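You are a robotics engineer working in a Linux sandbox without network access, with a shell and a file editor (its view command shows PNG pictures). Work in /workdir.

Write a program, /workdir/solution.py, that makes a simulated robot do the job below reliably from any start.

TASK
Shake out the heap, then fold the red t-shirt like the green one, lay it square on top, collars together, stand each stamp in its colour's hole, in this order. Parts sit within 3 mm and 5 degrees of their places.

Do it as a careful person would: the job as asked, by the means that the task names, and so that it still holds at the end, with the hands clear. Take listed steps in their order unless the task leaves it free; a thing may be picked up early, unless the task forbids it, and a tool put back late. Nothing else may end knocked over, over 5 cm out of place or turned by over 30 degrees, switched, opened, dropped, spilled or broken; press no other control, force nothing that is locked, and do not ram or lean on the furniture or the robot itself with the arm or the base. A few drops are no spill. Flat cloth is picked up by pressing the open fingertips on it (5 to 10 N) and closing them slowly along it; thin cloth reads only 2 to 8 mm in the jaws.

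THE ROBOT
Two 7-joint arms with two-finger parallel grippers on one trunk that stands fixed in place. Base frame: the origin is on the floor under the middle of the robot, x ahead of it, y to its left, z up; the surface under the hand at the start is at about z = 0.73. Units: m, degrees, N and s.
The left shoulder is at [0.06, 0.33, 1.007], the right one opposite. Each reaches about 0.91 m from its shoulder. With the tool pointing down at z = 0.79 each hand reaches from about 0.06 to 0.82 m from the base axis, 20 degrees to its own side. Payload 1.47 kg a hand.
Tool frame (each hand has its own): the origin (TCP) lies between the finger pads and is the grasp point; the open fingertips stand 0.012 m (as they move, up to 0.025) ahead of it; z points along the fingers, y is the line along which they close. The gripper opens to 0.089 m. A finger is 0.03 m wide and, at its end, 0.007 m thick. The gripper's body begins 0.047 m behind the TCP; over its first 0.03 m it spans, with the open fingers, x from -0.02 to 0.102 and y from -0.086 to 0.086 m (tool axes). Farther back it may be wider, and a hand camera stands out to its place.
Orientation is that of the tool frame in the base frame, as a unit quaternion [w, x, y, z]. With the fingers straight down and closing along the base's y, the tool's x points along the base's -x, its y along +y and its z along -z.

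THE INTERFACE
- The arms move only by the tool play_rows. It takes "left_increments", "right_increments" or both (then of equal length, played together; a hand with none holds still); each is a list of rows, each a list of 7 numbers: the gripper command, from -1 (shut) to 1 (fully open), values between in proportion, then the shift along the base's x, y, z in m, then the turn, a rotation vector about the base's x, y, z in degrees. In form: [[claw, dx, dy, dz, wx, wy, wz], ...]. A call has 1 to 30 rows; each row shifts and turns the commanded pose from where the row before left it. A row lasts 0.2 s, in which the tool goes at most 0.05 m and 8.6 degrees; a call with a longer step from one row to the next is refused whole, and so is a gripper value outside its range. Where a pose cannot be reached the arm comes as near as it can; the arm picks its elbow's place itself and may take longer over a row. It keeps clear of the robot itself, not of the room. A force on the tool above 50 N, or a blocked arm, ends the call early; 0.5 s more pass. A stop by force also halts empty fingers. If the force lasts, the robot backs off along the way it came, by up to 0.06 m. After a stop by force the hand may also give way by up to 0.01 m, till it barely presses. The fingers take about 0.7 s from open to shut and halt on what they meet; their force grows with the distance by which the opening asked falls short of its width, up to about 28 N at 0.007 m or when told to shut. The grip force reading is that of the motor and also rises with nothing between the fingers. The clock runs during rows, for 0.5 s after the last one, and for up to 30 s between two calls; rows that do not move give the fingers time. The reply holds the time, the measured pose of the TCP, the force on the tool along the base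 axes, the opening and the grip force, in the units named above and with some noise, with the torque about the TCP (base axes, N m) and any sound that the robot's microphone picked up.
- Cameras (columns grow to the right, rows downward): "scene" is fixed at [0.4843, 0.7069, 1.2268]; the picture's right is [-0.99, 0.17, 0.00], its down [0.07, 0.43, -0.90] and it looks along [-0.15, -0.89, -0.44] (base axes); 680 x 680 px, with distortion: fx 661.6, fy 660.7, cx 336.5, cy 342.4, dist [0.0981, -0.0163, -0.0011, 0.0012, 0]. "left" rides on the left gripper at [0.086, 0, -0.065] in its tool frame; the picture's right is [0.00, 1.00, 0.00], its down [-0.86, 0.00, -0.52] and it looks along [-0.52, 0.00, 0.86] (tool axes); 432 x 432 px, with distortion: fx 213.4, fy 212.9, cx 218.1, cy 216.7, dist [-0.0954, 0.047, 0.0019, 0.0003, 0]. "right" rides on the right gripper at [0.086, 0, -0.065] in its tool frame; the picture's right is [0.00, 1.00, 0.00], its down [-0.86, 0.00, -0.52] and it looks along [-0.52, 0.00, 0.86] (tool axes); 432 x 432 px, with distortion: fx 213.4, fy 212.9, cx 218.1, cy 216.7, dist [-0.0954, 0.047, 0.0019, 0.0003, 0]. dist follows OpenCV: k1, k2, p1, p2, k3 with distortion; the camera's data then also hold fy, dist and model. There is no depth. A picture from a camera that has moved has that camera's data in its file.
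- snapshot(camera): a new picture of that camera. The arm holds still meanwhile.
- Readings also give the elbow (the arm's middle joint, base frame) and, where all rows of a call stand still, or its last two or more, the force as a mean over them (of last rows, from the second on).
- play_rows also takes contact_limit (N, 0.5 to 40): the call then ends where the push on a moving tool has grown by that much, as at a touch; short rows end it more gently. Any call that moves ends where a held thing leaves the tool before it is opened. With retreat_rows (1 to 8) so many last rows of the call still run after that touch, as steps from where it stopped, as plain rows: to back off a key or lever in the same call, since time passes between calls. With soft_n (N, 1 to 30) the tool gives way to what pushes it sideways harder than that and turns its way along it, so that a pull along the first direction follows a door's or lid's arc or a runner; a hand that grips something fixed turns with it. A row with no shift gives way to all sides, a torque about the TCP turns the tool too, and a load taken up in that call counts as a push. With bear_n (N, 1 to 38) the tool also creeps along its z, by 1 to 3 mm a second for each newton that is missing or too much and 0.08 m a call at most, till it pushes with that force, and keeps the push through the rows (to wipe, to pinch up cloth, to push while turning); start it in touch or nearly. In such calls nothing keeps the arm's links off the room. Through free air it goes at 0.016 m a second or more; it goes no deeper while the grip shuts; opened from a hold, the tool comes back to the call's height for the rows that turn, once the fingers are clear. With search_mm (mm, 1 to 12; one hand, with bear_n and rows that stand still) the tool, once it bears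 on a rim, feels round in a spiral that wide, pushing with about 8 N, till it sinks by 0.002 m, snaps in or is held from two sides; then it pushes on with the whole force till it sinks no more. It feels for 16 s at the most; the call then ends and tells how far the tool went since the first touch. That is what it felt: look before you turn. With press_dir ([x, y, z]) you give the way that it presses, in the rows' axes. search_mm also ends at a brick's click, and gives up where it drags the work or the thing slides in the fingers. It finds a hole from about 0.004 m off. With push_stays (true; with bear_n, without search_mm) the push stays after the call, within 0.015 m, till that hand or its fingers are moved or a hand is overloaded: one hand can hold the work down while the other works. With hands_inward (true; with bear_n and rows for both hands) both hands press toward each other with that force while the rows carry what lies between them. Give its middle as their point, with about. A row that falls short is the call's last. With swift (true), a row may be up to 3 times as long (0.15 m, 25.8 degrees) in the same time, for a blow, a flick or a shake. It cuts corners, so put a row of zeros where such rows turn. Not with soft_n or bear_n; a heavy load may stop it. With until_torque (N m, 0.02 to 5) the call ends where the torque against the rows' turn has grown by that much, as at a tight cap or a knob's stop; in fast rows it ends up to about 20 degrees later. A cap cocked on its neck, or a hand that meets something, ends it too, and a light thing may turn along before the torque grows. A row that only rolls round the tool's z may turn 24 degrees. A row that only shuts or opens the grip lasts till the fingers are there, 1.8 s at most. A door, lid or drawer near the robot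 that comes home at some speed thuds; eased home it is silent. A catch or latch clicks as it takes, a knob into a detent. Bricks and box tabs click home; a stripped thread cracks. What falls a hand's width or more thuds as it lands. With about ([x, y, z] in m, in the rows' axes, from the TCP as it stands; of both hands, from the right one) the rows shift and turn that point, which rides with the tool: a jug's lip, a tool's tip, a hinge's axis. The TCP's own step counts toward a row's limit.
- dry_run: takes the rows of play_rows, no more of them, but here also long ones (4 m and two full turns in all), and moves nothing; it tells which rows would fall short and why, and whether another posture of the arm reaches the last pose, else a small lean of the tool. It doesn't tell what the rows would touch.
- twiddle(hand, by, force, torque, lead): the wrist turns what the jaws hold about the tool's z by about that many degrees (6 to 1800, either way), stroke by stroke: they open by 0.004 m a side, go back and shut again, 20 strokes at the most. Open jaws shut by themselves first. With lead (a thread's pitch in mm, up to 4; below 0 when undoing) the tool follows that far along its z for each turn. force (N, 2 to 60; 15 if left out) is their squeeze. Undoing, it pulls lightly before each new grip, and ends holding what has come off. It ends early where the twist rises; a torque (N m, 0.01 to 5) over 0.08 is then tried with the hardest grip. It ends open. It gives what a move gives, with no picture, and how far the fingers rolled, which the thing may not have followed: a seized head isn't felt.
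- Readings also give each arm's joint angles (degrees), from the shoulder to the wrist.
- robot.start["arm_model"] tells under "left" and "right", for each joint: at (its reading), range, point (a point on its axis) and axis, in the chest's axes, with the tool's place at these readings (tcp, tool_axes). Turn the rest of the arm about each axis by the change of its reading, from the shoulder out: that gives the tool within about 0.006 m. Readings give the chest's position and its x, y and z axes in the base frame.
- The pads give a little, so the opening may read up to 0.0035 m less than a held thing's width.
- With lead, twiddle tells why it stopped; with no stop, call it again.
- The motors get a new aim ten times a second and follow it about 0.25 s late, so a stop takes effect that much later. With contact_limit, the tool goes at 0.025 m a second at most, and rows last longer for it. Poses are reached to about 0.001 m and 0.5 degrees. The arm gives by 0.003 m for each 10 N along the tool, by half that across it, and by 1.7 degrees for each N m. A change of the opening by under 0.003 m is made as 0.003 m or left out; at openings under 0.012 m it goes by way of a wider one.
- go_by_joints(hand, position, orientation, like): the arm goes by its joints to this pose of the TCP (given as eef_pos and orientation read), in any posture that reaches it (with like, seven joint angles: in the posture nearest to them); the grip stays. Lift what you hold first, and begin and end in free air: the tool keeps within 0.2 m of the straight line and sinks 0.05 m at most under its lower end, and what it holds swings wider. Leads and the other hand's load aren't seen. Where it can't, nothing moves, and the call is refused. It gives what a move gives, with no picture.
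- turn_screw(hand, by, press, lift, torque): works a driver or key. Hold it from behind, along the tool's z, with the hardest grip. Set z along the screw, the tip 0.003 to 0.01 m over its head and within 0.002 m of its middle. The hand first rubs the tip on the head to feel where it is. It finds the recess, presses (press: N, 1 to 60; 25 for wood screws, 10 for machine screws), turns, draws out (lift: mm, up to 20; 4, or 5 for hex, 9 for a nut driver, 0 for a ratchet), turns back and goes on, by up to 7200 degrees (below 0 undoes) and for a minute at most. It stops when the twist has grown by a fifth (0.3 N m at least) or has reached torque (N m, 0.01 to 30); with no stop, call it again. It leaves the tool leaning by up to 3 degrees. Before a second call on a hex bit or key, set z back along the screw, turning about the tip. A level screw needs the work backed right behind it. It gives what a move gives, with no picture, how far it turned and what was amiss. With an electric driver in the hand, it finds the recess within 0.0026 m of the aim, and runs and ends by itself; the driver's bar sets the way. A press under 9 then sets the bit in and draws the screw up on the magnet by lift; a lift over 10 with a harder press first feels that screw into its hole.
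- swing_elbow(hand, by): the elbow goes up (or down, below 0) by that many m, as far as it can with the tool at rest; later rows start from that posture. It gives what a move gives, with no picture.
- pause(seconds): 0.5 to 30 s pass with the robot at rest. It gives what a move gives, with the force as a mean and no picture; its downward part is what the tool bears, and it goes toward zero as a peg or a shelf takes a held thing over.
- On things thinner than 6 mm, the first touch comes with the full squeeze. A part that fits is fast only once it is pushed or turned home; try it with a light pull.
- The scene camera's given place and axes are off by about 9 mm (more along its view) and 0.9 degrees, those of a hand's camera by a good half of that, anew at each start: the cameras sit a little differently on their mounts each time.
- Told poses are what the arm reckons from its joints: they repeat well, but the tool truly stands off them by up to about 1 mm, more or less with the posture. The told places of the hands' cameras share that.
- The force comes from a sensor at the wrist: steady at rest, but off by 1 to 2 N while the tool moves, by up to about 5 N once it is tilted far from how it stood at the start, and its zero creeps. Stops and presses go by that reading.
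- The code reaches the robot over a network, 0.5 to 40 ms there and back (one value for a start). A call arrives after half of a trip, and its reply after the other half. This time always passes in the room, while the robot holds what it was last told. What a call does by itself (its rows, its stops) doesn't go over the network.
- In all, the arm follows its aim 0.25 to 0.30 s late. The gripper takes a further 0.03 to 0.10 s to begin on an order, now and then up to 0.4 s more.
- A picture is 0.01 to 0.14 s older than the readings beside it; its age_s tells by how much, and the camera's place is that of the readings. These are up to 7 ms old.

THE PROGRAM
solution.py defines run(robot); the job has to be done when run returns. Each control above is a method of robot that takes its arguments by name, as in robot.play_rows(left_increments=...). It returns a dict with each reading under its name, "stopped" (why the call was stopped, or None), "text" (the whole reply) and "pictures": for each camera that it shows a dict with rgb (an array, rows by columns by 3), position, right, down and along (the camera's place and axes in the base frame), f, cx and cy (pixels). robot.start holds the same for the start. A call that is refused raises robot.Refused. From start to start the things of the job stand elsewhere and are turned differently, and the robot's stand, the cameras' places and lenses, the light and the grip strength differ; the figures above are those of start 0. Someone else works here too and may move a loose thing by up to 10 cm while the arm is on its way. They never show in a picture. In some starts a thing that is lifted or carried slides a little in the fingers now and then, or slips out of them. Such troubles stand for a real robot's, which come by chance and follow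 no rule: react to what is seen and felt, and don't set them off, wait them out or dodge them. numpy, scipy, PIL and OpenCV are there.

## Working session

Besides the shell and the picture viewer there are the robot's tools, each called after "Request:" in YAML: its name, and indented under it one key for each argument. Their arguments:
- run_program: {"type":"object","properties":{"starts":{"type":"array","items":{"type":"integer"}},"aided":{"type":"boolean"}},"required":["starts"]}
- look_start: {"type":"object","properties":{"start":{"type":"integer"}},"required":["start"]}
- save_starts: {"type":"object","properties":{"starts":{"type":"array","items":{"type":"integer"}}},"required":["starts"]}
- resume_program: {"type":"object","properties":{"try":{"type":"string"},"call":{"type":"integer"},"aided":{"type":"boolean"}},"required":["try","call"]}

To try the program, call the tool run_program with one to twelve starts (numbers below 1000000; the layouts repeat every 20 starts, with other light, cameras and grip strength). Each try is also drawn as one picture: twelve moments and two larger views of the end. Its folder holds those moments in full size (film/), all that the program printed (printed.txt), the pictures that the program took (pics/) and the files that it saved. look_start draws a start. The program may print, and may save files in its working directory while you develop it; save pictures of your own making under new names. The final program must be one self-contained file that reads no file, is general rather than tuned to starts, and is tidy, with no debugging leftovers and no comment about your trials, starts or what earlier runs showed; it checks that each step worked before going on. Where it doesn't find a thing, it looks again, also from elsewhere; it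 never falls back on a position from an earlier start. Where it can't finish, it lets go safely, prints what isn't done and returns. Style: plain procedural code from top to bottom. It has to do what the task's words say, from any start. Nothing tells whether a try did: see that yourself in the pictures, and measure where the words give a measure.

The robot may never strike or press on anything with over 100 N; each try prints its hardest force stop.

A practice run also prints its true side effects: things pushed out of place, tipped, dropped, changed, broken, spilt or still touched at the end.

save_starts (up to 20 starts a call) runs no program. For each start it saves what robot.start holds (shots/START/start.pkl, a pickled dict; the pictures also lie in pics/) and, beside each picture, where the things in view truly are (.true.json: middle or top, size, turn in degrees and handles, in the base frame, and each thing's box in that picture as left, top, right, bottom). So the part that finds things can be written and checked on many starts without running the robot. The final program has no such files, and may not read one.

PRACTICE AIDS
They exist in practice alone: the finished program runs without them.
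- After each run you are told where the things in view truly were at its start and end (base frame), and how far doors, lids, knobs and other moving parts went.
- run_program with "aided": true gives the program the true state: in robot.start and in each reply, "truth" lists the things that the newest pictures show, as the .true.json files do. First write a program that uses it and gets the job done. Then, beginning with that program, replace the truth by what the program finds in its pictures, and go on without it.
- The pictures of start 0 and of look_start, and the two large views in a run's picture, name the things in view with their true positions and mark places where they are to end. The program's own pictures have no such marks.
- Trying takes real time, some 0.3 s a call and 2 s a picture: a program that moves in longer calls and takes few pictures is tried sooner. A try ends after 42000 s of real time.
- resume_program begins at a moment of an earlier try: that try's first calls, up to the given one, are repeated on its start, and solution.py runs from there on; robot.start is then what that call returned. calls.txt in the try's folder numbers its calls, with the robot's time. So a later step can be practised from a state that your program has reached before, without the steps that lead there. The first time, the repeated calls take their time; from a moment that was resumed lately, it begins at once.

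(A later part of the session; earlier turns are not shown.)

View /workdir/tmp/a.png

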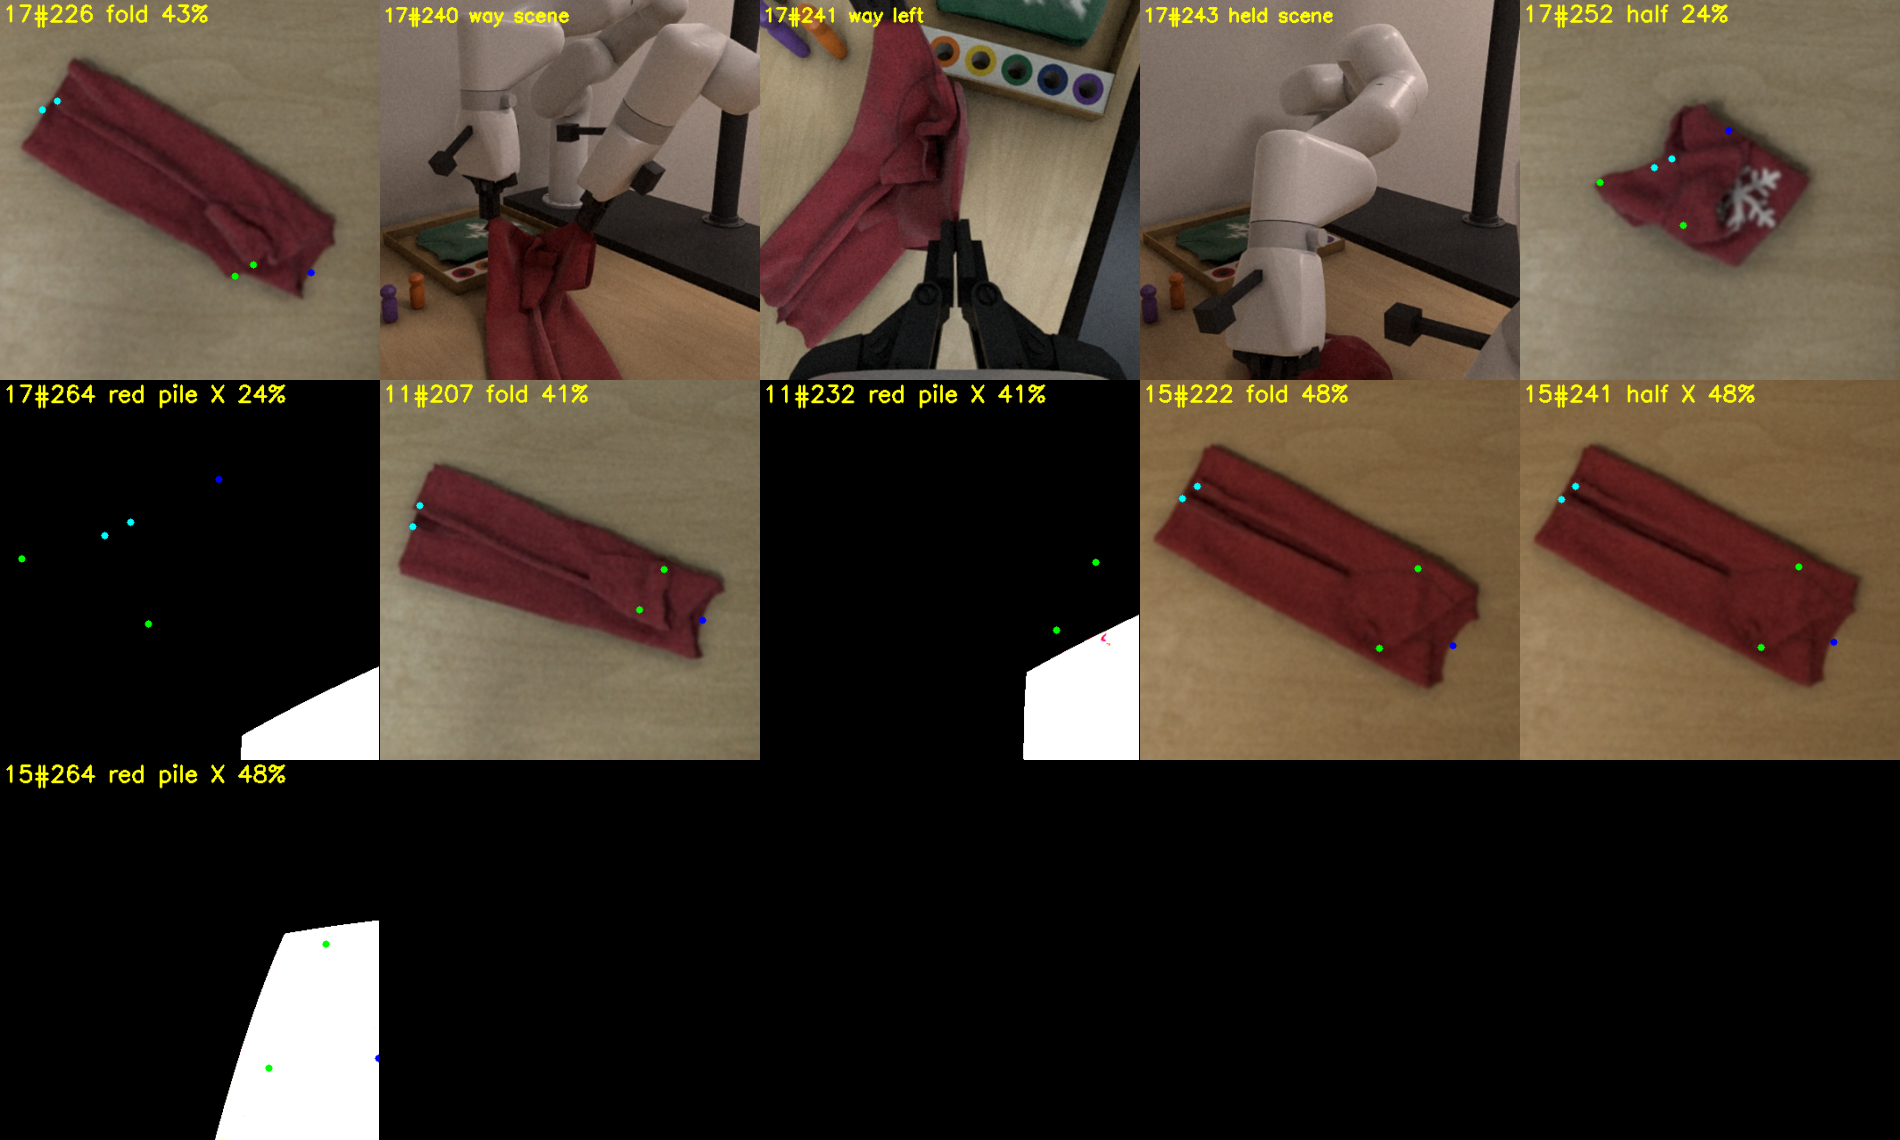

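```bash
cd /workdir; ls; wc -l src/*.py dev/*.py; cat dev/build.sh; cat src/a_head.py
```

```text
__pycache__
dev
pics
runs
shots
solution.py
src
start0
tmp
    55 src/a_head.py
   221 src/b_motion.py
   207 src/c_see.py
   142 src/d_shirt.py
   367 src/e_cloth.py
   231 src/f_stamps.py
    22 src/g_main.py
   151 dev/base.py
   117 dev/cfake.py
    30 dev/crep.py
    19 dev/e1.py
    43 dev/e2.py
   126 dev/e3.py
    26 dev/e4.py
    10 dev/events.py
    26 dev/fake.py
    38 dev/film.py
     4 dev/ids.py
    61 dev/kfake.py
    26 dev/kin.py
    13 dev/m_full.py
    18 dev/m_stamps.py
    40 dev/off.py
    20 dev/sheet.py
    34 dev/show.py
    13 dev/srep.py
    32 dev/vis.py
    47 dev/wrap.py
  2139 total
#!/bin/bash
# build.sh main.py : development build
cd /workdir; cat src/*.py dev/wrap.py "$@" > solution.py; python3 -m py_compile solution.py
"""Shake out a t-shirt, fold it, lay it on the folded one and stand the stamps in their holes.

A hand's state is (x, y, z, yaw, lean x, lean y, opening): the hand's camera looks toward
`yaw`, the fingers close across that direction and point `lean` degrees off straight down.
"""
import time

import cv2
import numpy as np
from scipy.ndimage import map_coordinates
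from scipy.optimize import least_squares, linear_sum_assignment
from scipy.spatial.transform import Rotation

HANDS = ('left', 'right')
DOWN = np.diag([-1.0, 1.0, -1.0])
TABLE = 0.73
WIDE = 0.0888
HOME = {'left': (0.44, 0.40, 1.10), 'right': (0.52, -0.27, 1.12)}
CAMERA = np.array([0.086, 0, -0.065])

STRIP_Z = TABLE + 0.024
RING_RADIUS = 0.020
RING_PITCH = 0.0462
STAMP_RADIUS = 0.011
STAMP_HEIGHT = 0.056

# Shares of red, green and blue under white light: the six colours, the tray's card and the table.
COLOURS = ('red', 'orange', 'yellow', 'green', 'blue', 'purple')
TINTS = np.array([(0.572, 0.209, 0.219), (0.551, 0.302, 0.147), (0.475, 0.401, 0.124), (0.270, 0.417, 0.313),
                  (0.261, 0.303, 0.436), (0.333, 0.233, 0.434), (0.447, 0.345, 0.208)])
WOOD = np.array([0.383, 0.338, 0.279])

state = {}


def unit(v):
    return np.asarray(v, float) / max(np.linalg.norm(v), 1e-9)


def length(v):
    return np.linalg.norm(v, axis=-1)


def angle(v):
    return float(np.degrees(np.arctan2(v[1], v[0])))


def heading(degrees):
    return np.stack([np.cos(np.radians(degrees)), np.sin(np.radians(degrees))], -1)


def wrap(degrees):
    return (degrees + 180) % 360 - 180
```

```bash
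cd /workdir; cat src/e_cloth.py
```

```text
# ---------------------------------------------------------------- handling cloth
#
# A hold is (place, closing direction, route). A route's rows are (x, y, height, turn): where the
# fingertips go after the pinch, how high over the table, and how far the hand has turned by then.

PINCH = 0.040
P = dict(opening=0.036, fold_hold=0.5, fold_line=0.085, arc=0.8, sweep=0.025, drop=0.010, top_in=0.012, top_across=0.068, top_closing=0, attempts=10, eager=1, side_ends=(0.18, -0.18), hem_end=-0.18, shoulder_end=0.21, way='A', bed=0.003, slack=16, tilts=(0, 14, 28))


def fingertips_at(xy, height, yaw, lean, width):
    cos, sin = heading(length(lean))
    return at(xy - 0.024 * sin * unit(lean), TABLE + height + 0.024 * cos + 0.012 * sin, yaw, lean, width)


def cloth_way(hand, hold, yaw, tilt, bed):
    """The states of one hand: at home, over the cloth, on it, shut on it, and along its route."""
    place, _, route = hold
    ahead = heading(yaw)
    lean = ahead * np.clip(1.3 * reach_lean(hand, place, TABLE + 0.08) @ ahead - tilt, -35, 35)
    states = [fingertips_at(place, height, yaw, lean, width)
              for height, width in ((0.09, P['opening']), (0.025, P['opening']), (bed, P['opening']), (bed + 0.002, 0), (bed + 0.012, 0))]
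    for *xy, height, turn in route:
        lean = reach_lean(hand, xy, TABLE + height + 0.024)
        states.append(fingertips_at(np.array(xy), height, yaw + turn, lean - tilt * heading(yaw + turn), 0))
    return from_home(hand, *states)


def cloth_plan(options, bed=0.001, slack=45, tilts=(0,)):
    """Of several options, each {hand: hold}, the plan that suits the arms best; or None."""
    plans = []
    for holds in options:
        ways, costs = {h: [] for h in holds}, {h: [] for h in holds}
        for h, hold in holds.items():
            for off in np.linspace(-slack, slack, 5):
                for yaw in (hold[1] + off - 90, hold[1] + off + 90):
                    for tilt in tilts:
                        ways[h].append(cloth_way(h, hold, yaw, tilt, bed))
                        costs[h].append(3e-4 * abs(off) + 4e-4 * length(ways[h][-1][2, 4:6]))
        room, plan = best_plan(ways, costs)
        note('option', room, state['worth'], {h: (w[3], j.round()) for h, (w, j) in plan.items()})
        if room > -0.01:
            plans.append((state['worth'], plan, holds))
    return max(plans, key=lambda entry: entry[0], default=(0, None, None))[1:]


def legs(plan, part, shifts=None):
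    """The legs of `go` for a slice of a plan's states."""
    ways = {h: way[part] + (shifts[h] if shifts else 0) for h, (way, _) in plan.items()}
    return [dict(zip(ways, states)) for states in zip(*ways.values())]


def holding(hand):
    return state['aim'][hand][6] < 0.001 < reading(hand, 'width')


def pinch(shirt, plan, holds):
    """Pinches the cloth as planned, if it still lies as it was seen; tells whether all hands hold it."""
    if not begin_plan(plan) or not go(*legs(plan, slice(1, 2)), {'rows': 2}):
        return False
    for hand, (place, _, _) in holds.items():
        places = place + grid((-0.03, -0.03), (0.031, 0.031), 0.005)
        expected = length(places[..., None, :] - shirt['cloth']).min(-1) < CELL
        differ = np.mean(shows(snapshot(hand), places, TABLE + 0.004, 'red') != expected)
        note('differ', hand, differ)
        if differ > 0.3:
            return False
    near, low, shut, raised = legs(plan, slice(2, 6))
    return go(near, dict(low, rows=2)) and go(dict(shut, rows=2), {'rows': 2}, raised) and all(holding(h) for h in plan)


def let_go(onward):
    """Opens the hands, strokes the pinched edge over in each one's direction and leaves."""
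    sweeps = {h: at(state['aim'][h][:2] + P['sweep'] * unit(way)) for h, way in onward.items()}
    go({h: at(width=0.028) for h in onward}, {'rows': 2}, sweeps)
    go_home(*onward)


def give_up_hold():
    """After a failed move: lays down on the free part of the table whatever is still held."""
    held = [h for h in HANDS if holding(h)][:1]
    others = [h for h in HANDS if h not in held]
    go({h: at(width=0.04) for h in others}, {'rows': 2})
    go_home(*others)
    for hand in held:
        if state['aim'][hand][2] > TABLE + 0.2 or state['aim'][hand][1] < strip_middle()[1] + 0.04:
            free = state['shirt place'] = work_pose()[:2] - 0.08
            for xy, z in ((state['aim'][hand][:2], 1.25), (free, 1.25), (free, TABLE + 0.08)):
                go({hand: at(xy, z, None, reach_lean(hand, xy, z))})
        go({hand: at(width=0.04)}, {'rows': 2})
        go_home(hand)


def shake(hands, direction):
    middles = {h: state['aim'][h][:2] for h in hands}
    strokes = [dict({h: at(middles[h] + side * np.array(direction)) for h in hands}, step=0.14) for side in (0.05, -0.05, 0.05, -0.05, 0)]
    return go(*strokes, swift=True)


def handle(shirt, options, goal, hang=0, stretch=0.0, shaken=None, **planning):
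    """Pinches the shirt and takes it along the best of the options' routes, which leave it near `goal`.

    With `hang`, so many rows of the route come after the shirt is stretched and shaken.
    Tells whether that went well; gives None where the arms can follow none of the routes.
    """
    plan, holds = cloth_plan(options, **planning)
    if plan is None:
        return None
    done = pinch(shirt, plan, holds)
    if done:
        state['shirt place'] = goal
    done = done and go(*legs(plan, slice(6, -hang or None)))
    if done and stretch:
        go(dict({h: at(state['aim'][h][:2] + side * stretch * heading(work_pose()[2])) for h, side in zip(HANDS, (1, -1))}, step=0.005), contact_limit=2.5)
        note('stretched', length(state['aim']['left'][:2] - state['aim']['right'][:2]))
    if done and hang:
        shifts = {h: np.r_[(state['aim'][h] - way[-hang - 1])[:2], np.zeros(5)] for h, (way, _) in plan.items()}
        done = all(holding(h) for h in plan) and (shaken is None or shake(plan, shaken)) and go(*legs(plan, slice(-hang, None), shifts))
    if not done or not all(holding(h) for h in plan):
        give_up_hold()
        return False
    let_go({h: route[-1][:2] - route[-2][:2] for h, (_, _, route) in holds.items()})
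    return True


# ---------------------------------------------------------------- spreading the shirt

def inward(shirt, tip):
    """The direction in which the cloth lies from a place on its rim."""
    return unit(shirt['cloth'][length(shirt['cloth'] - tip) < 0.035].mean(0) - tip)


def edge_hold(shirt, tip, route, depth=0.013):
    """A hold on the rim, whose route is given for the rim's place."""
    way_in = inward(shirt, tip)
    route = np.array(route, float)
    route[:, :2] += depth * heading(angle(way_in) + route[:, 3])
    return tip + depth * way_in, angle(way_in), route


def farthest(shirt, place):
    return shirt['rim'][np.argmax(length(shirt['rim'] - place))]


def nearest(shirt, place):
    return shirt['rim'][np.argmin(length(shirt['rim'] - place))]


def rope_end():
    return np.array([0.46, max(work_pose()[1], 0.23) + 0.32])


def shake_into_rope(shirt, tips):
    """Shakes the shirt by one of some places on its rim and lays it down as a long rope."""
    start, end = rope_end() - (0.04, 0.53), rope_end()
    holds = [edge_hold(shirt, tip, [(*(2 * tip + start) / 3, 0.2, 0), (*start, 0.52, 0), (*(end - (0, 0.05)), 0.05, 0), (*end, 0.02, 0)]) for tip in tips]
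    return handle(shirt, [{'left': hold} for hold in holds], end - (0, 0.21), hang=2, shaken=heading(50), bed=0.003, slack=60)


def hang_and_lay(shirt, pairs, hanging, stretch, ends, aside=0.0, flip=None):
    """Lifts the shirt by a pair of places (left, right), stretches and shakes it, and draws it out on the table.

    `hanging` is how far it hangs down, `ends` are where along the work area's first axis the hands may
    come down, and `flip` asks to turn the shirt over, or not to.
    """
    work, options, drop = work_pose(), [], hanging + 0.025
    for left, right in pairs:
        middle, half, line = (left + right) / 2, length(left - right) / 2, angle(left - right)
        turn, trailing = wrap(work[2] - line), local((*middle, line), shirt['cloth'].mean(0))[0]
        for last in ends:
            if abs(turn) > 130 or flip not in (None, trailing * last > 0):
                continue
            first = last - np.sign(last) * (hanging + 0.04)
            high, start, low, end = placed(work, np.c_[(0.5 * first, first, last - 0.07 * np.sign(last), last), [aside] * 4])
            stations = [(middle + (high - middle) * share, 0.06 + (drop - 0.06) * share, turn * share) for share in np.linspace(0, 1, 5)]
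            stations += [(start, drop - 0.02, turn), (low, 0.05, turn), (end, P['drop'], turn)]
            routes = [[(*(centre + side * half * heading(line + by)), height, by) for centre, height, by in stations] for side in (1, -1)]
            options.append({h: edge_hold(shirt, tip, route) for h, tip, route in zip(HANDS, (left, right), routes)})
    return handle(shirt, options, work[:2], hang=3, stretch=stretch, shaken=heading(work[2] - 90), bed=0.002)


def apex_and_end(shirt):
    """For a shirt that was laid by two far corners: the corner that trailed, and the nearer of the two."""
    rim = shirt['rim']
    ends = [rim[np.argmax(local(work_pose(), rim) @ (0.5, side))] for side in (1, -1)]
    apex = rim[np.argmin(rim @ heading(angle(ends[0] - ends[1]) - 90))]
    return apex, min(ends, key=lambda end: abs(length(end - apex) - 0.3))


def both_ways(a, b):
    return [(a, b), (b, a)]


def spreading_steps(shirt, history):
    """The steps that may spread the shirt further, the most promising first."""
    steps = []
    if shirt['collar'] is not None and shirt['area'] > 0.115:
        worth = {side: min(shirt['sleeves'][side], 0.21) - min(shirt['sleeves'][-side], 0.21) for side in shirt['hems']}
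        steps += [('side', side) for side in sorted(worth, key=worth.get, reverse=True)]
    if len(shirt['hems']) == 2:
        steps.append(('hem', 0))
    if shirt['collar'] is not None:
        steps.append(('shoulders', 0))
    steps = [step for step in steps if history[-3:].count(step[0]) < 3 - (step[0] != 'side')]
    if history[-1] == 'diagonal' and shirt['area'] > 0.045:
        steps.append(('corner', 0))
    if history[-2:] == ['rope'] * 2:
        steps.append(('diagonal', 0))
    if history[-1] == 'rope':
        steps.append(('rope', 1))
    return steps + [('rope', 0)]


def spreading_step(shirt, step, side):
    """Takes one step; tells whether it went well, or gives None where the arms can't take it."""
    if step == 'side':
        pair = nearest(shirt, shirt['hems'][side]), nearest(shirt, placed(shirt['collar'], SLEEVE * (side, 1)))
        return hang_and_lay(shirt, [pair], 0.41, 0.012, P['side_ends'], flip=len(shirt['print']) > 300)
    if step == 'hem':
        return hang_and_lay(shirt, both_ways(*(nearest(shirt, hem) for hem in shirt['hems'].values())), 0.43, 0.025, [P['hem_end']])
    if step == 'shoulders':
        pair = [nearest(shirt, placed(shirt['collar'], SHOULDER * (side, 1))) for side in (1, -1)]
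        return hang_and_lay(shirt, both_ways(*pair), 0.40, 0.012, [P['shoulder_end']])
    if step == 'corner':
        return hang_and_lay(shirt, both_ways(*apex_and_end(shirt)), 0.44, 0.04, [0.23])
    if step == 'diagonal':
        tip = farthest(shirt, rope_end())
        return hang_and_lay(shirt, [(farthest(shirt, tip), tip)], 0.31, 0.04, [0.12], aside=0.04)
    tip = farthest(shirt, rope_end() if side else shirt['cloth'].mean(0))
    return shake_into_rope(shirt, [tip] if side else [tip, farthest(shirt, tip)])


def lies_spread(shirt, patience):
    """Tells whether the shirt lies flat and face down in the work area, with its collar toward the tray."""
    work, pose = work_pose(), shirt['pose']
    in_place = abs(wrap(pose[2] - work[2] + 180)) < 15 and length(placed(pose, CHEST) - work[:2]) < 0.08
    flat = shirt['misfit'] < 0.006 + 0.001 * patience and min(shirt['sleeves'].values()) > 0.175 - 0.01 * patience
    return in_place and flat and len(shirt['print']) < 300


def spread_shirt():
    """Shakes the shirt out till it lies spread; gives it as it lies then, or None."""
    history = ['']
    for attempt in range(P['attempts']):
        shirt = see_shirt()
        if shirt is None:
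            return None
        survey(shirt)
        note('SHIRT', attempt, history[-1], 'area', shirt['area'], 'print', len(shirt['print']), shirt['pose'], 'misfit', shirt['misfit'], 'hems', list(shirt['hems']), 'collar', shirt['collar'] is not None, 'sleeves', *shirt['sleeves'].values())
        if lies_spread(shirt, P['eager'] * history.count('side')):
            return shirt
        for step, side in spreading_steps(shirt, history):
            done = spreading_step(shirt, step, side)
            note('STEP', step, done, side)
            if done is not None:
                history.append(step if done else step + ' failed')
                break
    return None


# ---------------------------------------------------------------- folding

def fold_side(shirt, pose, side):
    """Folds one side, with its sleeve, over onto the back."""
    holds = []
    top = SHOULDER + P['fold_hold'] * (CUFF - SHOULDER)
    for point, way_in in ((HEM + (0, 0.017), (-1, 0)), (top, (-0.54, -0.84) if P['fold_hold'] < 0.9 else (-1, -0.1))):
        tip = nearest(shirt, placed(pose, point * (side, 1)))
        way_in = unit(placed(pose, np.multiply(way_in, (side, 1))) - pose[:2])
        if length(tip - placed(pose, point * (side, 1))) > 0.02:
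            way_in = inward(shirt, tip)
        place = tip + 0.011 * way_in
        across, up = local(pose, place) * (side, 1)
        radius = across - P['fold_line']
        route = [(*placed(pose, (side * (P['fold_line'] + (radius - 0.012) * cos), up)), P['drop'] + 0.006 + P['arc'] * (radius - 0.02) * sin, 0)
                 for cos, sin in heading(np.array([40, 75, 110, 145, 180]))]
        holds.append((place, angle(way_in), np.array(route)))
    return handle(shirt, [dict(zip(HANDS, holds))], placed(pose, CHEST), slack=30)


def by_its_end(shirt, pose, stations, goal, bed):
    """Takes the narrow shirt with both hands by the end that `pose` points to, and along some stations.

    A station is (x, y, height, turn) for the middle of that end.
    """
    rim, holds = local(pose, shirt['rim']), {}
    for hand, side in zip(HANDS, (1, -1)):
        across = side * P['top_across']
        up = rim[np.abs(rim[:, 0] - across) < 0.008, 1].max() - P['top_in']
        route = [(*placed((x, y, pose[2] + turn), (across, up)), height, turn) for x, y, height, turn in stations]
        holds[hand] = placed(pose, (across, up)), pose[2] - side * P['top_closing'], np.array(route)
    return handle(shirt, [holds], goal, bed=bed, slack=P['slack'], tilts=P['tilts'])


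def end_of(shirt, toward):
    """The pose of the middle of one end of the narrow shirt, and the shirt's length."""
    box, size = box_of(shirt, toward)
    rim = local(box, shirt['rim'])
    near = rim[(rim[:, 1] > size[1] / 2 - 0.14) & (rim[:, 1] < size[1] / 2 - 0.04), 0]
    return np.r_[placed(box, ((near.min() + near.max()) / 2, size[1] / 2)), box[2]], size[1]


def way_to_pile(end, pile, height):
    """The stations that lift the shirt by an end, turn it and bring it over the pile's collar."""
    turn = wrap(pile[2] + 180 - end[2])
    over = placed(pile, (0, 0.10))
    free = np.array([over[0], max(end[1], strip_middle()[1] + 0.12)])
    return [(*(end[:2] + (free - end[:2]) * share), height * rise, turn * by)
            for share, by, rise in ((0.1, 0, 0.33), (0.4, 0.3, 0.7), (0.7, 0.65, 0.93), (1, 1, 1))], turn


def lay_on_pile(shirt, toward, pile):
    """Lifts the narrow shirt by its shoulders, lays its lower half on the pile and folds the rest over it."""
    end, span = end_of(shirt, toward)
    stations, turn = way_to_pile(end, pile, 0.475)
    stations += [(*placed(pile, (0, ahead)), height, turn)
                 for ahead, height in ((0.09, 0.47), (0.09, 0.445), (0.09, 0.445), (0.02, 0.385), (-0.12, 0.245), (-0.05, 0.205), (0.025, 0.125), (0.068, 0.055))]
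    return by_its_end(shirt, end, stations, pile[:2], P['bed'])


def fold_in_half(shirt, toward):
    """Draws the narrow shirt within reach by its shoulders and lays them over onto its hem."""
    end, span = end_of(shirt, toward)
    draw = np.clip((placed(end, (0, -span))[1] - 0.25) / 0.94, 0.03, 0.17)
    stations = [(*placed(end, (0, up)), height, 0) for up, height in ((0.02, 0.03), (draw - 0.014, 0.06))]
    radius = span / 2 - 0.019
    stations += [(*placed(end, (0, draw - radius + radius * cos)), 0.024 + 0.15 * sin, 0) for cos, sin in heading(np.array([45, 75, 110, 145, 180]))]
    return by_its_end(shirt, end, stations, placed(end, (0, draw - 0.32)), P['bed'])


def carry_to_pile(shirt, toward, pile):
    """Lifts the folded shirt by its fold and lays it on the pile, its collar first."""
    end, span = end_of(shirt, toward)
    stations, turn = way_to_pile(end, pile, 0.29)
    stations += [(*placed(pile, (0, ahead)), height, turn)
                 for ahead, height in ((0.12, 0.28), (0.12, 0.24), (0.12, 0.24), (0.06, 0.195), (-0.05, 0.10), (-0.113, 0.045))]
    return by_its_end(shirt, end, stations, pile[:2], P['bed'] + 0.002)


def fold_shirt():
    """Spreads the shirt, folds it and lays it on the green one; tells whether it lies there neatly."""
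    shirt = spread_shirt()
    if shirt is None:
        return False
    pose = shirt['pose']
    for side in (1, -1):
        for _ in range(2):
            done = fold_side(shirt, pose, side)
            note('STEP', 'fold', done, side)
            shirt = see_shirt()
            note('FOLDED', side, done, box_of(shirt, pose[2]))
            if done is not False:
                break
    pile = see_pile('green')
    note('PILE', pile)
    if P['way'] == 'A':
        done = lay_on_pile(shirt, pose[2], pile[0])
    else:
        done = fold_in_half(shirt, pose[2])
        note('STEP', 'half', done)
        shirt = see_shirt()
        note('FOLDED', 0, done, box_of(shirt, pose[2]))
        done = carry_to_pile(shirt, pose[2], pile[0])
    note('STEP', 'pile', done)
    note('LAID', done, see_pile('red'))
    return done
```

```bash
cd /workdir; cat src/d_shirt.py
```

```text
# ---------------------------------------------------------------- seeing the shirt

# Half of the spread shirt's outline: across from its middle line, and up from its hem.
HEM, ARMPIT, CUFF_LOW, CUFF, SHOULDER, NECK = np.array([(0.16, 0), (0.158, 0.25), (0.189, 0.241), (0.243, 0.327), (0.135, 0.396), (0.052, 0.438)])
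HALF = np.array([(0, 0), HEM, ARMPIT, CUFF_LOW, CUFF, SHOULDER, NECK, (0.03, 0.427), (0, 0.423)])
OUTLINE = np.r_[HALF, HALF[-2:0:-1] * (-1, 1)]
CORNER = np.array([(0.04, 0), HEM, (0.159, 0.15)])
COLLAR = np.r_[[(0.12, 0.404)], OUTLINE[6:11], [(-0.12, 0.404)]]
CHEST, THROAT, SLEEVE = np.array([(0, 0.22), HALF[-1], (0.19, 0.361)])
CELL = 0.002


def placed(pose, points):
    """Where points of a pattern lie at a pose: (x, y, the direction of the pattern's second axis)."""
    pose, points = np.asarray(pose), np.asarray(points)
    return pose[..., :2] + points[..., :1] * heading(pose[..., 2] - 90) + points[..., 1:] * heading(pose[..., 2])


def local(pose, places):
    """The reverse of `placed`."""
    pose = np.asarray(pose)
    off = places - pose[..., :2]
    return np.stack([(off * heading(pose[..., 2] - 90)).sum(-1), (off * heading(pose[..., 2])).sum(-1)], -1)


def along(corners, step=0.006):
    """Points along a line through some corners."""
    return np.concatenate([np.linspace(a, b, int(length(b - a) / step) + 2)[:-1] for a, b in zip(corners, corners[1:])])


def garment(picture, around, z, tint):
    """The largest patch of a tint in a picture: the places of its cloth, its rim and its print; or None."""
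    places = grid(np.array(around) - 0.45, np.array(around) + 0.45, CELL)
    dyed = np.uint8(dye(picture, places, z, tint) > 0.3)
    closed = cv2.morphologyEx(dyed, cv2.MORPH_CLOSE, cv2.getStructuringElement(cv2.MORPH_ELLIPSE, (5, 5)))
    rim = max(cv2.findContours(closed, cv2.RETR_EXTERNAL, cv2.CHAIN_APPROX_NONE)[0], key=cv2.contourArea, default=None)
    if rim is None or cv2.contourArea(rim) * CELL ** 2 < 0.005:
        return None
    cloth = cv2.fillPoly(np.zeros_like(closed), [rim], 1)
    inner = cv2.morphologyEx(cloth, cv2.MORPH_CLOSE, cv2.getStructuringElement(cv2.MORPH_ELLIPSE, (17, 17)))
    inner = cv2.erode(inner, np.ones((13, 13)))
    return {'cloth': places[cloth > 0], 'rim': places[rim[:, 0, 1], rim[:, 0, 0]], 'print': places[inner > dyed]}


def work_pose():
    """The free part of the table; the hands work side by side along its second axis."""
    return np.array([0.51, strip_middle()[1] + 0.36, 70])


def see_shirt():
    """The red shirt as it lies on the table, seen from right above it; or None."""
    for shift in ((0, 0), (0, 0.25), (0, -0.25), (0.2, 0), (-0.2, 0)):
        target = state.get('shirt place', work_pose()[:2]) + shift
        for _ in range(3):
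            picture = look('left', target, TABLE, 0.58)
            shirt = picture and garment(picture, target, TABLE + 0.004, 'red')
            if not shirt:
                break
            middle = (shirt['rim'].min(0) + shirt['rim'].max(0)) / 2
            if length(middle - target) < 0.05:
                return shirt
            target = state['shirt place'] = middle
        if shirt:
            return shirt
    return None


def box_of(seen, toward):
    """The pose of a garment's bounding box, with its second axis nearest to a direction, and its size."""
    turn = cv2.minAreaRect(seen['rim'].astype(np.float32))[2]
    turn += 90 * round(wrap(toward - turn) / 90)
    rim = local((0, 0, turn), seen['rim'])
    return np.r_[placed((0, 0, turn), (rim.min(0) + rim.max(0)) / 2), turn], np.ptp(rim, axis=0)


def see_pile(tint):
    """The pose (toward its collar) and the size of the folded shirt that lies uppermost in the tray; or None."""
    for shift in ((0, -0.14), (0.06, -0.10), (-0.06, -0.10)):
        target = strip_middle() + shift
        picture = look('right', target, STRIP_Z, 0.40)
        seen = picture and garment(picture, target, STRIP_Z + (0.012 if tint == 'red' else -0.004), tint)
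        if seen and len(seen['print']) > 200:
            return box_of(seen, angle(seen['rim'].mean(0) - seen['print'].mean(0)))
    return None


def nudged(pose, pivot, span, step, turns):
    """Poses near a pose: a point of the pattern is shifted, and the pattern turned about it."""
    shifts = grid((-span, -span), (span + 1e-6, span + 1e-6), step).reshape(-1, 2)
    poses = np.array([(*(placed(pose, pivot) + shift), pose[2] + turn) for shift in shifts for turn in turns])
    return np.c_[placed(poses, -pivot), poses[:, 2]]


def distance_to(outline):
    """A function that tells how far places lie outside an outline (below 0: inside it)."""
    low = outline.min(0) - 0.1
    inside = np.zeros(grid(low, outline.max(0) + 0.1, CELL).shape[:2], np.uint8)
    cv2.fillPoly(inside, [np.round((outline - low) / CELL)[:, ::-1].astype(np.int32)], 1)
    off = CELL * (cv2.distanceTransform(1 - inside, cv2.DIST_L2, 5) - cv2.distanceTransform(inside, cv2.DIST_L2, 5) + inside)
    return lambda places: map_coordinates(off, np.moveaxis((places - low) / CELL, -1, 0), order=0, mode='nearest')


def fit_pattern(shirt):
    """The pose at which the spread shirt's outline best follows the rim."""
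    outside = distance_to(OUTLINE)

    def scores(poses, blur):
        gaps = outside(local(poses[:, None], shirt['rim'][::5]))
        return (np.exp(-(gaps / blur) ** 2) - np.clip(gaps / 0.03, 0, 1)).sum(1)

    poses = nudged(np.r_[shirt['cloth'].mean(0) - CHEST, 90], CHEST, 0.08, 0.01, range(0, 360, 4))
    poses = np.concatenate([nudged(pose, CHEST, 0.008, 0.002, range(-3, 4)) for pose in poses[np.argsort(-scores(poses, 0.012))[:12]]])
    return poses[np.argmax(scores(poses, 0.006))]


def fit_part(shirt, pose, corners):
    """Fits a stretch of the outline to the rim near where it should be; gives its pose and its misfit."""
    points, outside = along(np.array(corners)), distance_to(shirt['rim'])
    for span, step, turns in ((0.04, 0.004, range(-18, 19, 3)), (0.003, 0.001, range(-2, 3))):
        poses = nudged(pose, points.mean(0), span, step, turns)
        misfits = np.sqrt(np.mean(outside(placed(poses[:, None], points)) ** 2, 1))
        pose = poses[np.argmin(misfits)]
    return pose, misfits.min()


def survey(shirt):
    """Adds to a seen shirt its pose, which of its parts lie clean, and how far it is from lying spread."""
    pose, area = fit_pattern(shirt), len(shirt['cloth']) * CELL ** 2
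    fits = {side: fit_part(shirt, pose, CORNER * (side, 1)) for side in (1, -1)}
    collar, collar_misfit = fit_part(shirt, pose, COLLAR)
    hems = {side: placed(fit, HEM * (side, 1)) for side, (fit, misfit) in fits.items() if misfit < 0.0045 and area > 0.07}
    shirt.update(area=area, hems=hems, collar=collar if collar_misfit < 0.0055 and area > 0.07 else None, misfit=1.0)
    if len(hems) == 2 and shirt['collar'] is not None:
        foot = (hems[1] + hems[-1]) / 2
        pose = np.r_[foot, angle(placed(collar, THROAT) - foot)]
        body = np.r_[along(CORNER), along(CORNER * (-1, 1)), along(COLLAR)]
        shirt['misfit'] = np.sqrt(np.mean(distance_to(shirt['rim'])(placed(pose, body)) ** 2))
    shirt['pose'], across = pose, local(pose, shirt['rim'])[:, 0]
    shirt['sleeves'] = {side: (side * across).max() for side in (1, -1)}
    return shirt
```

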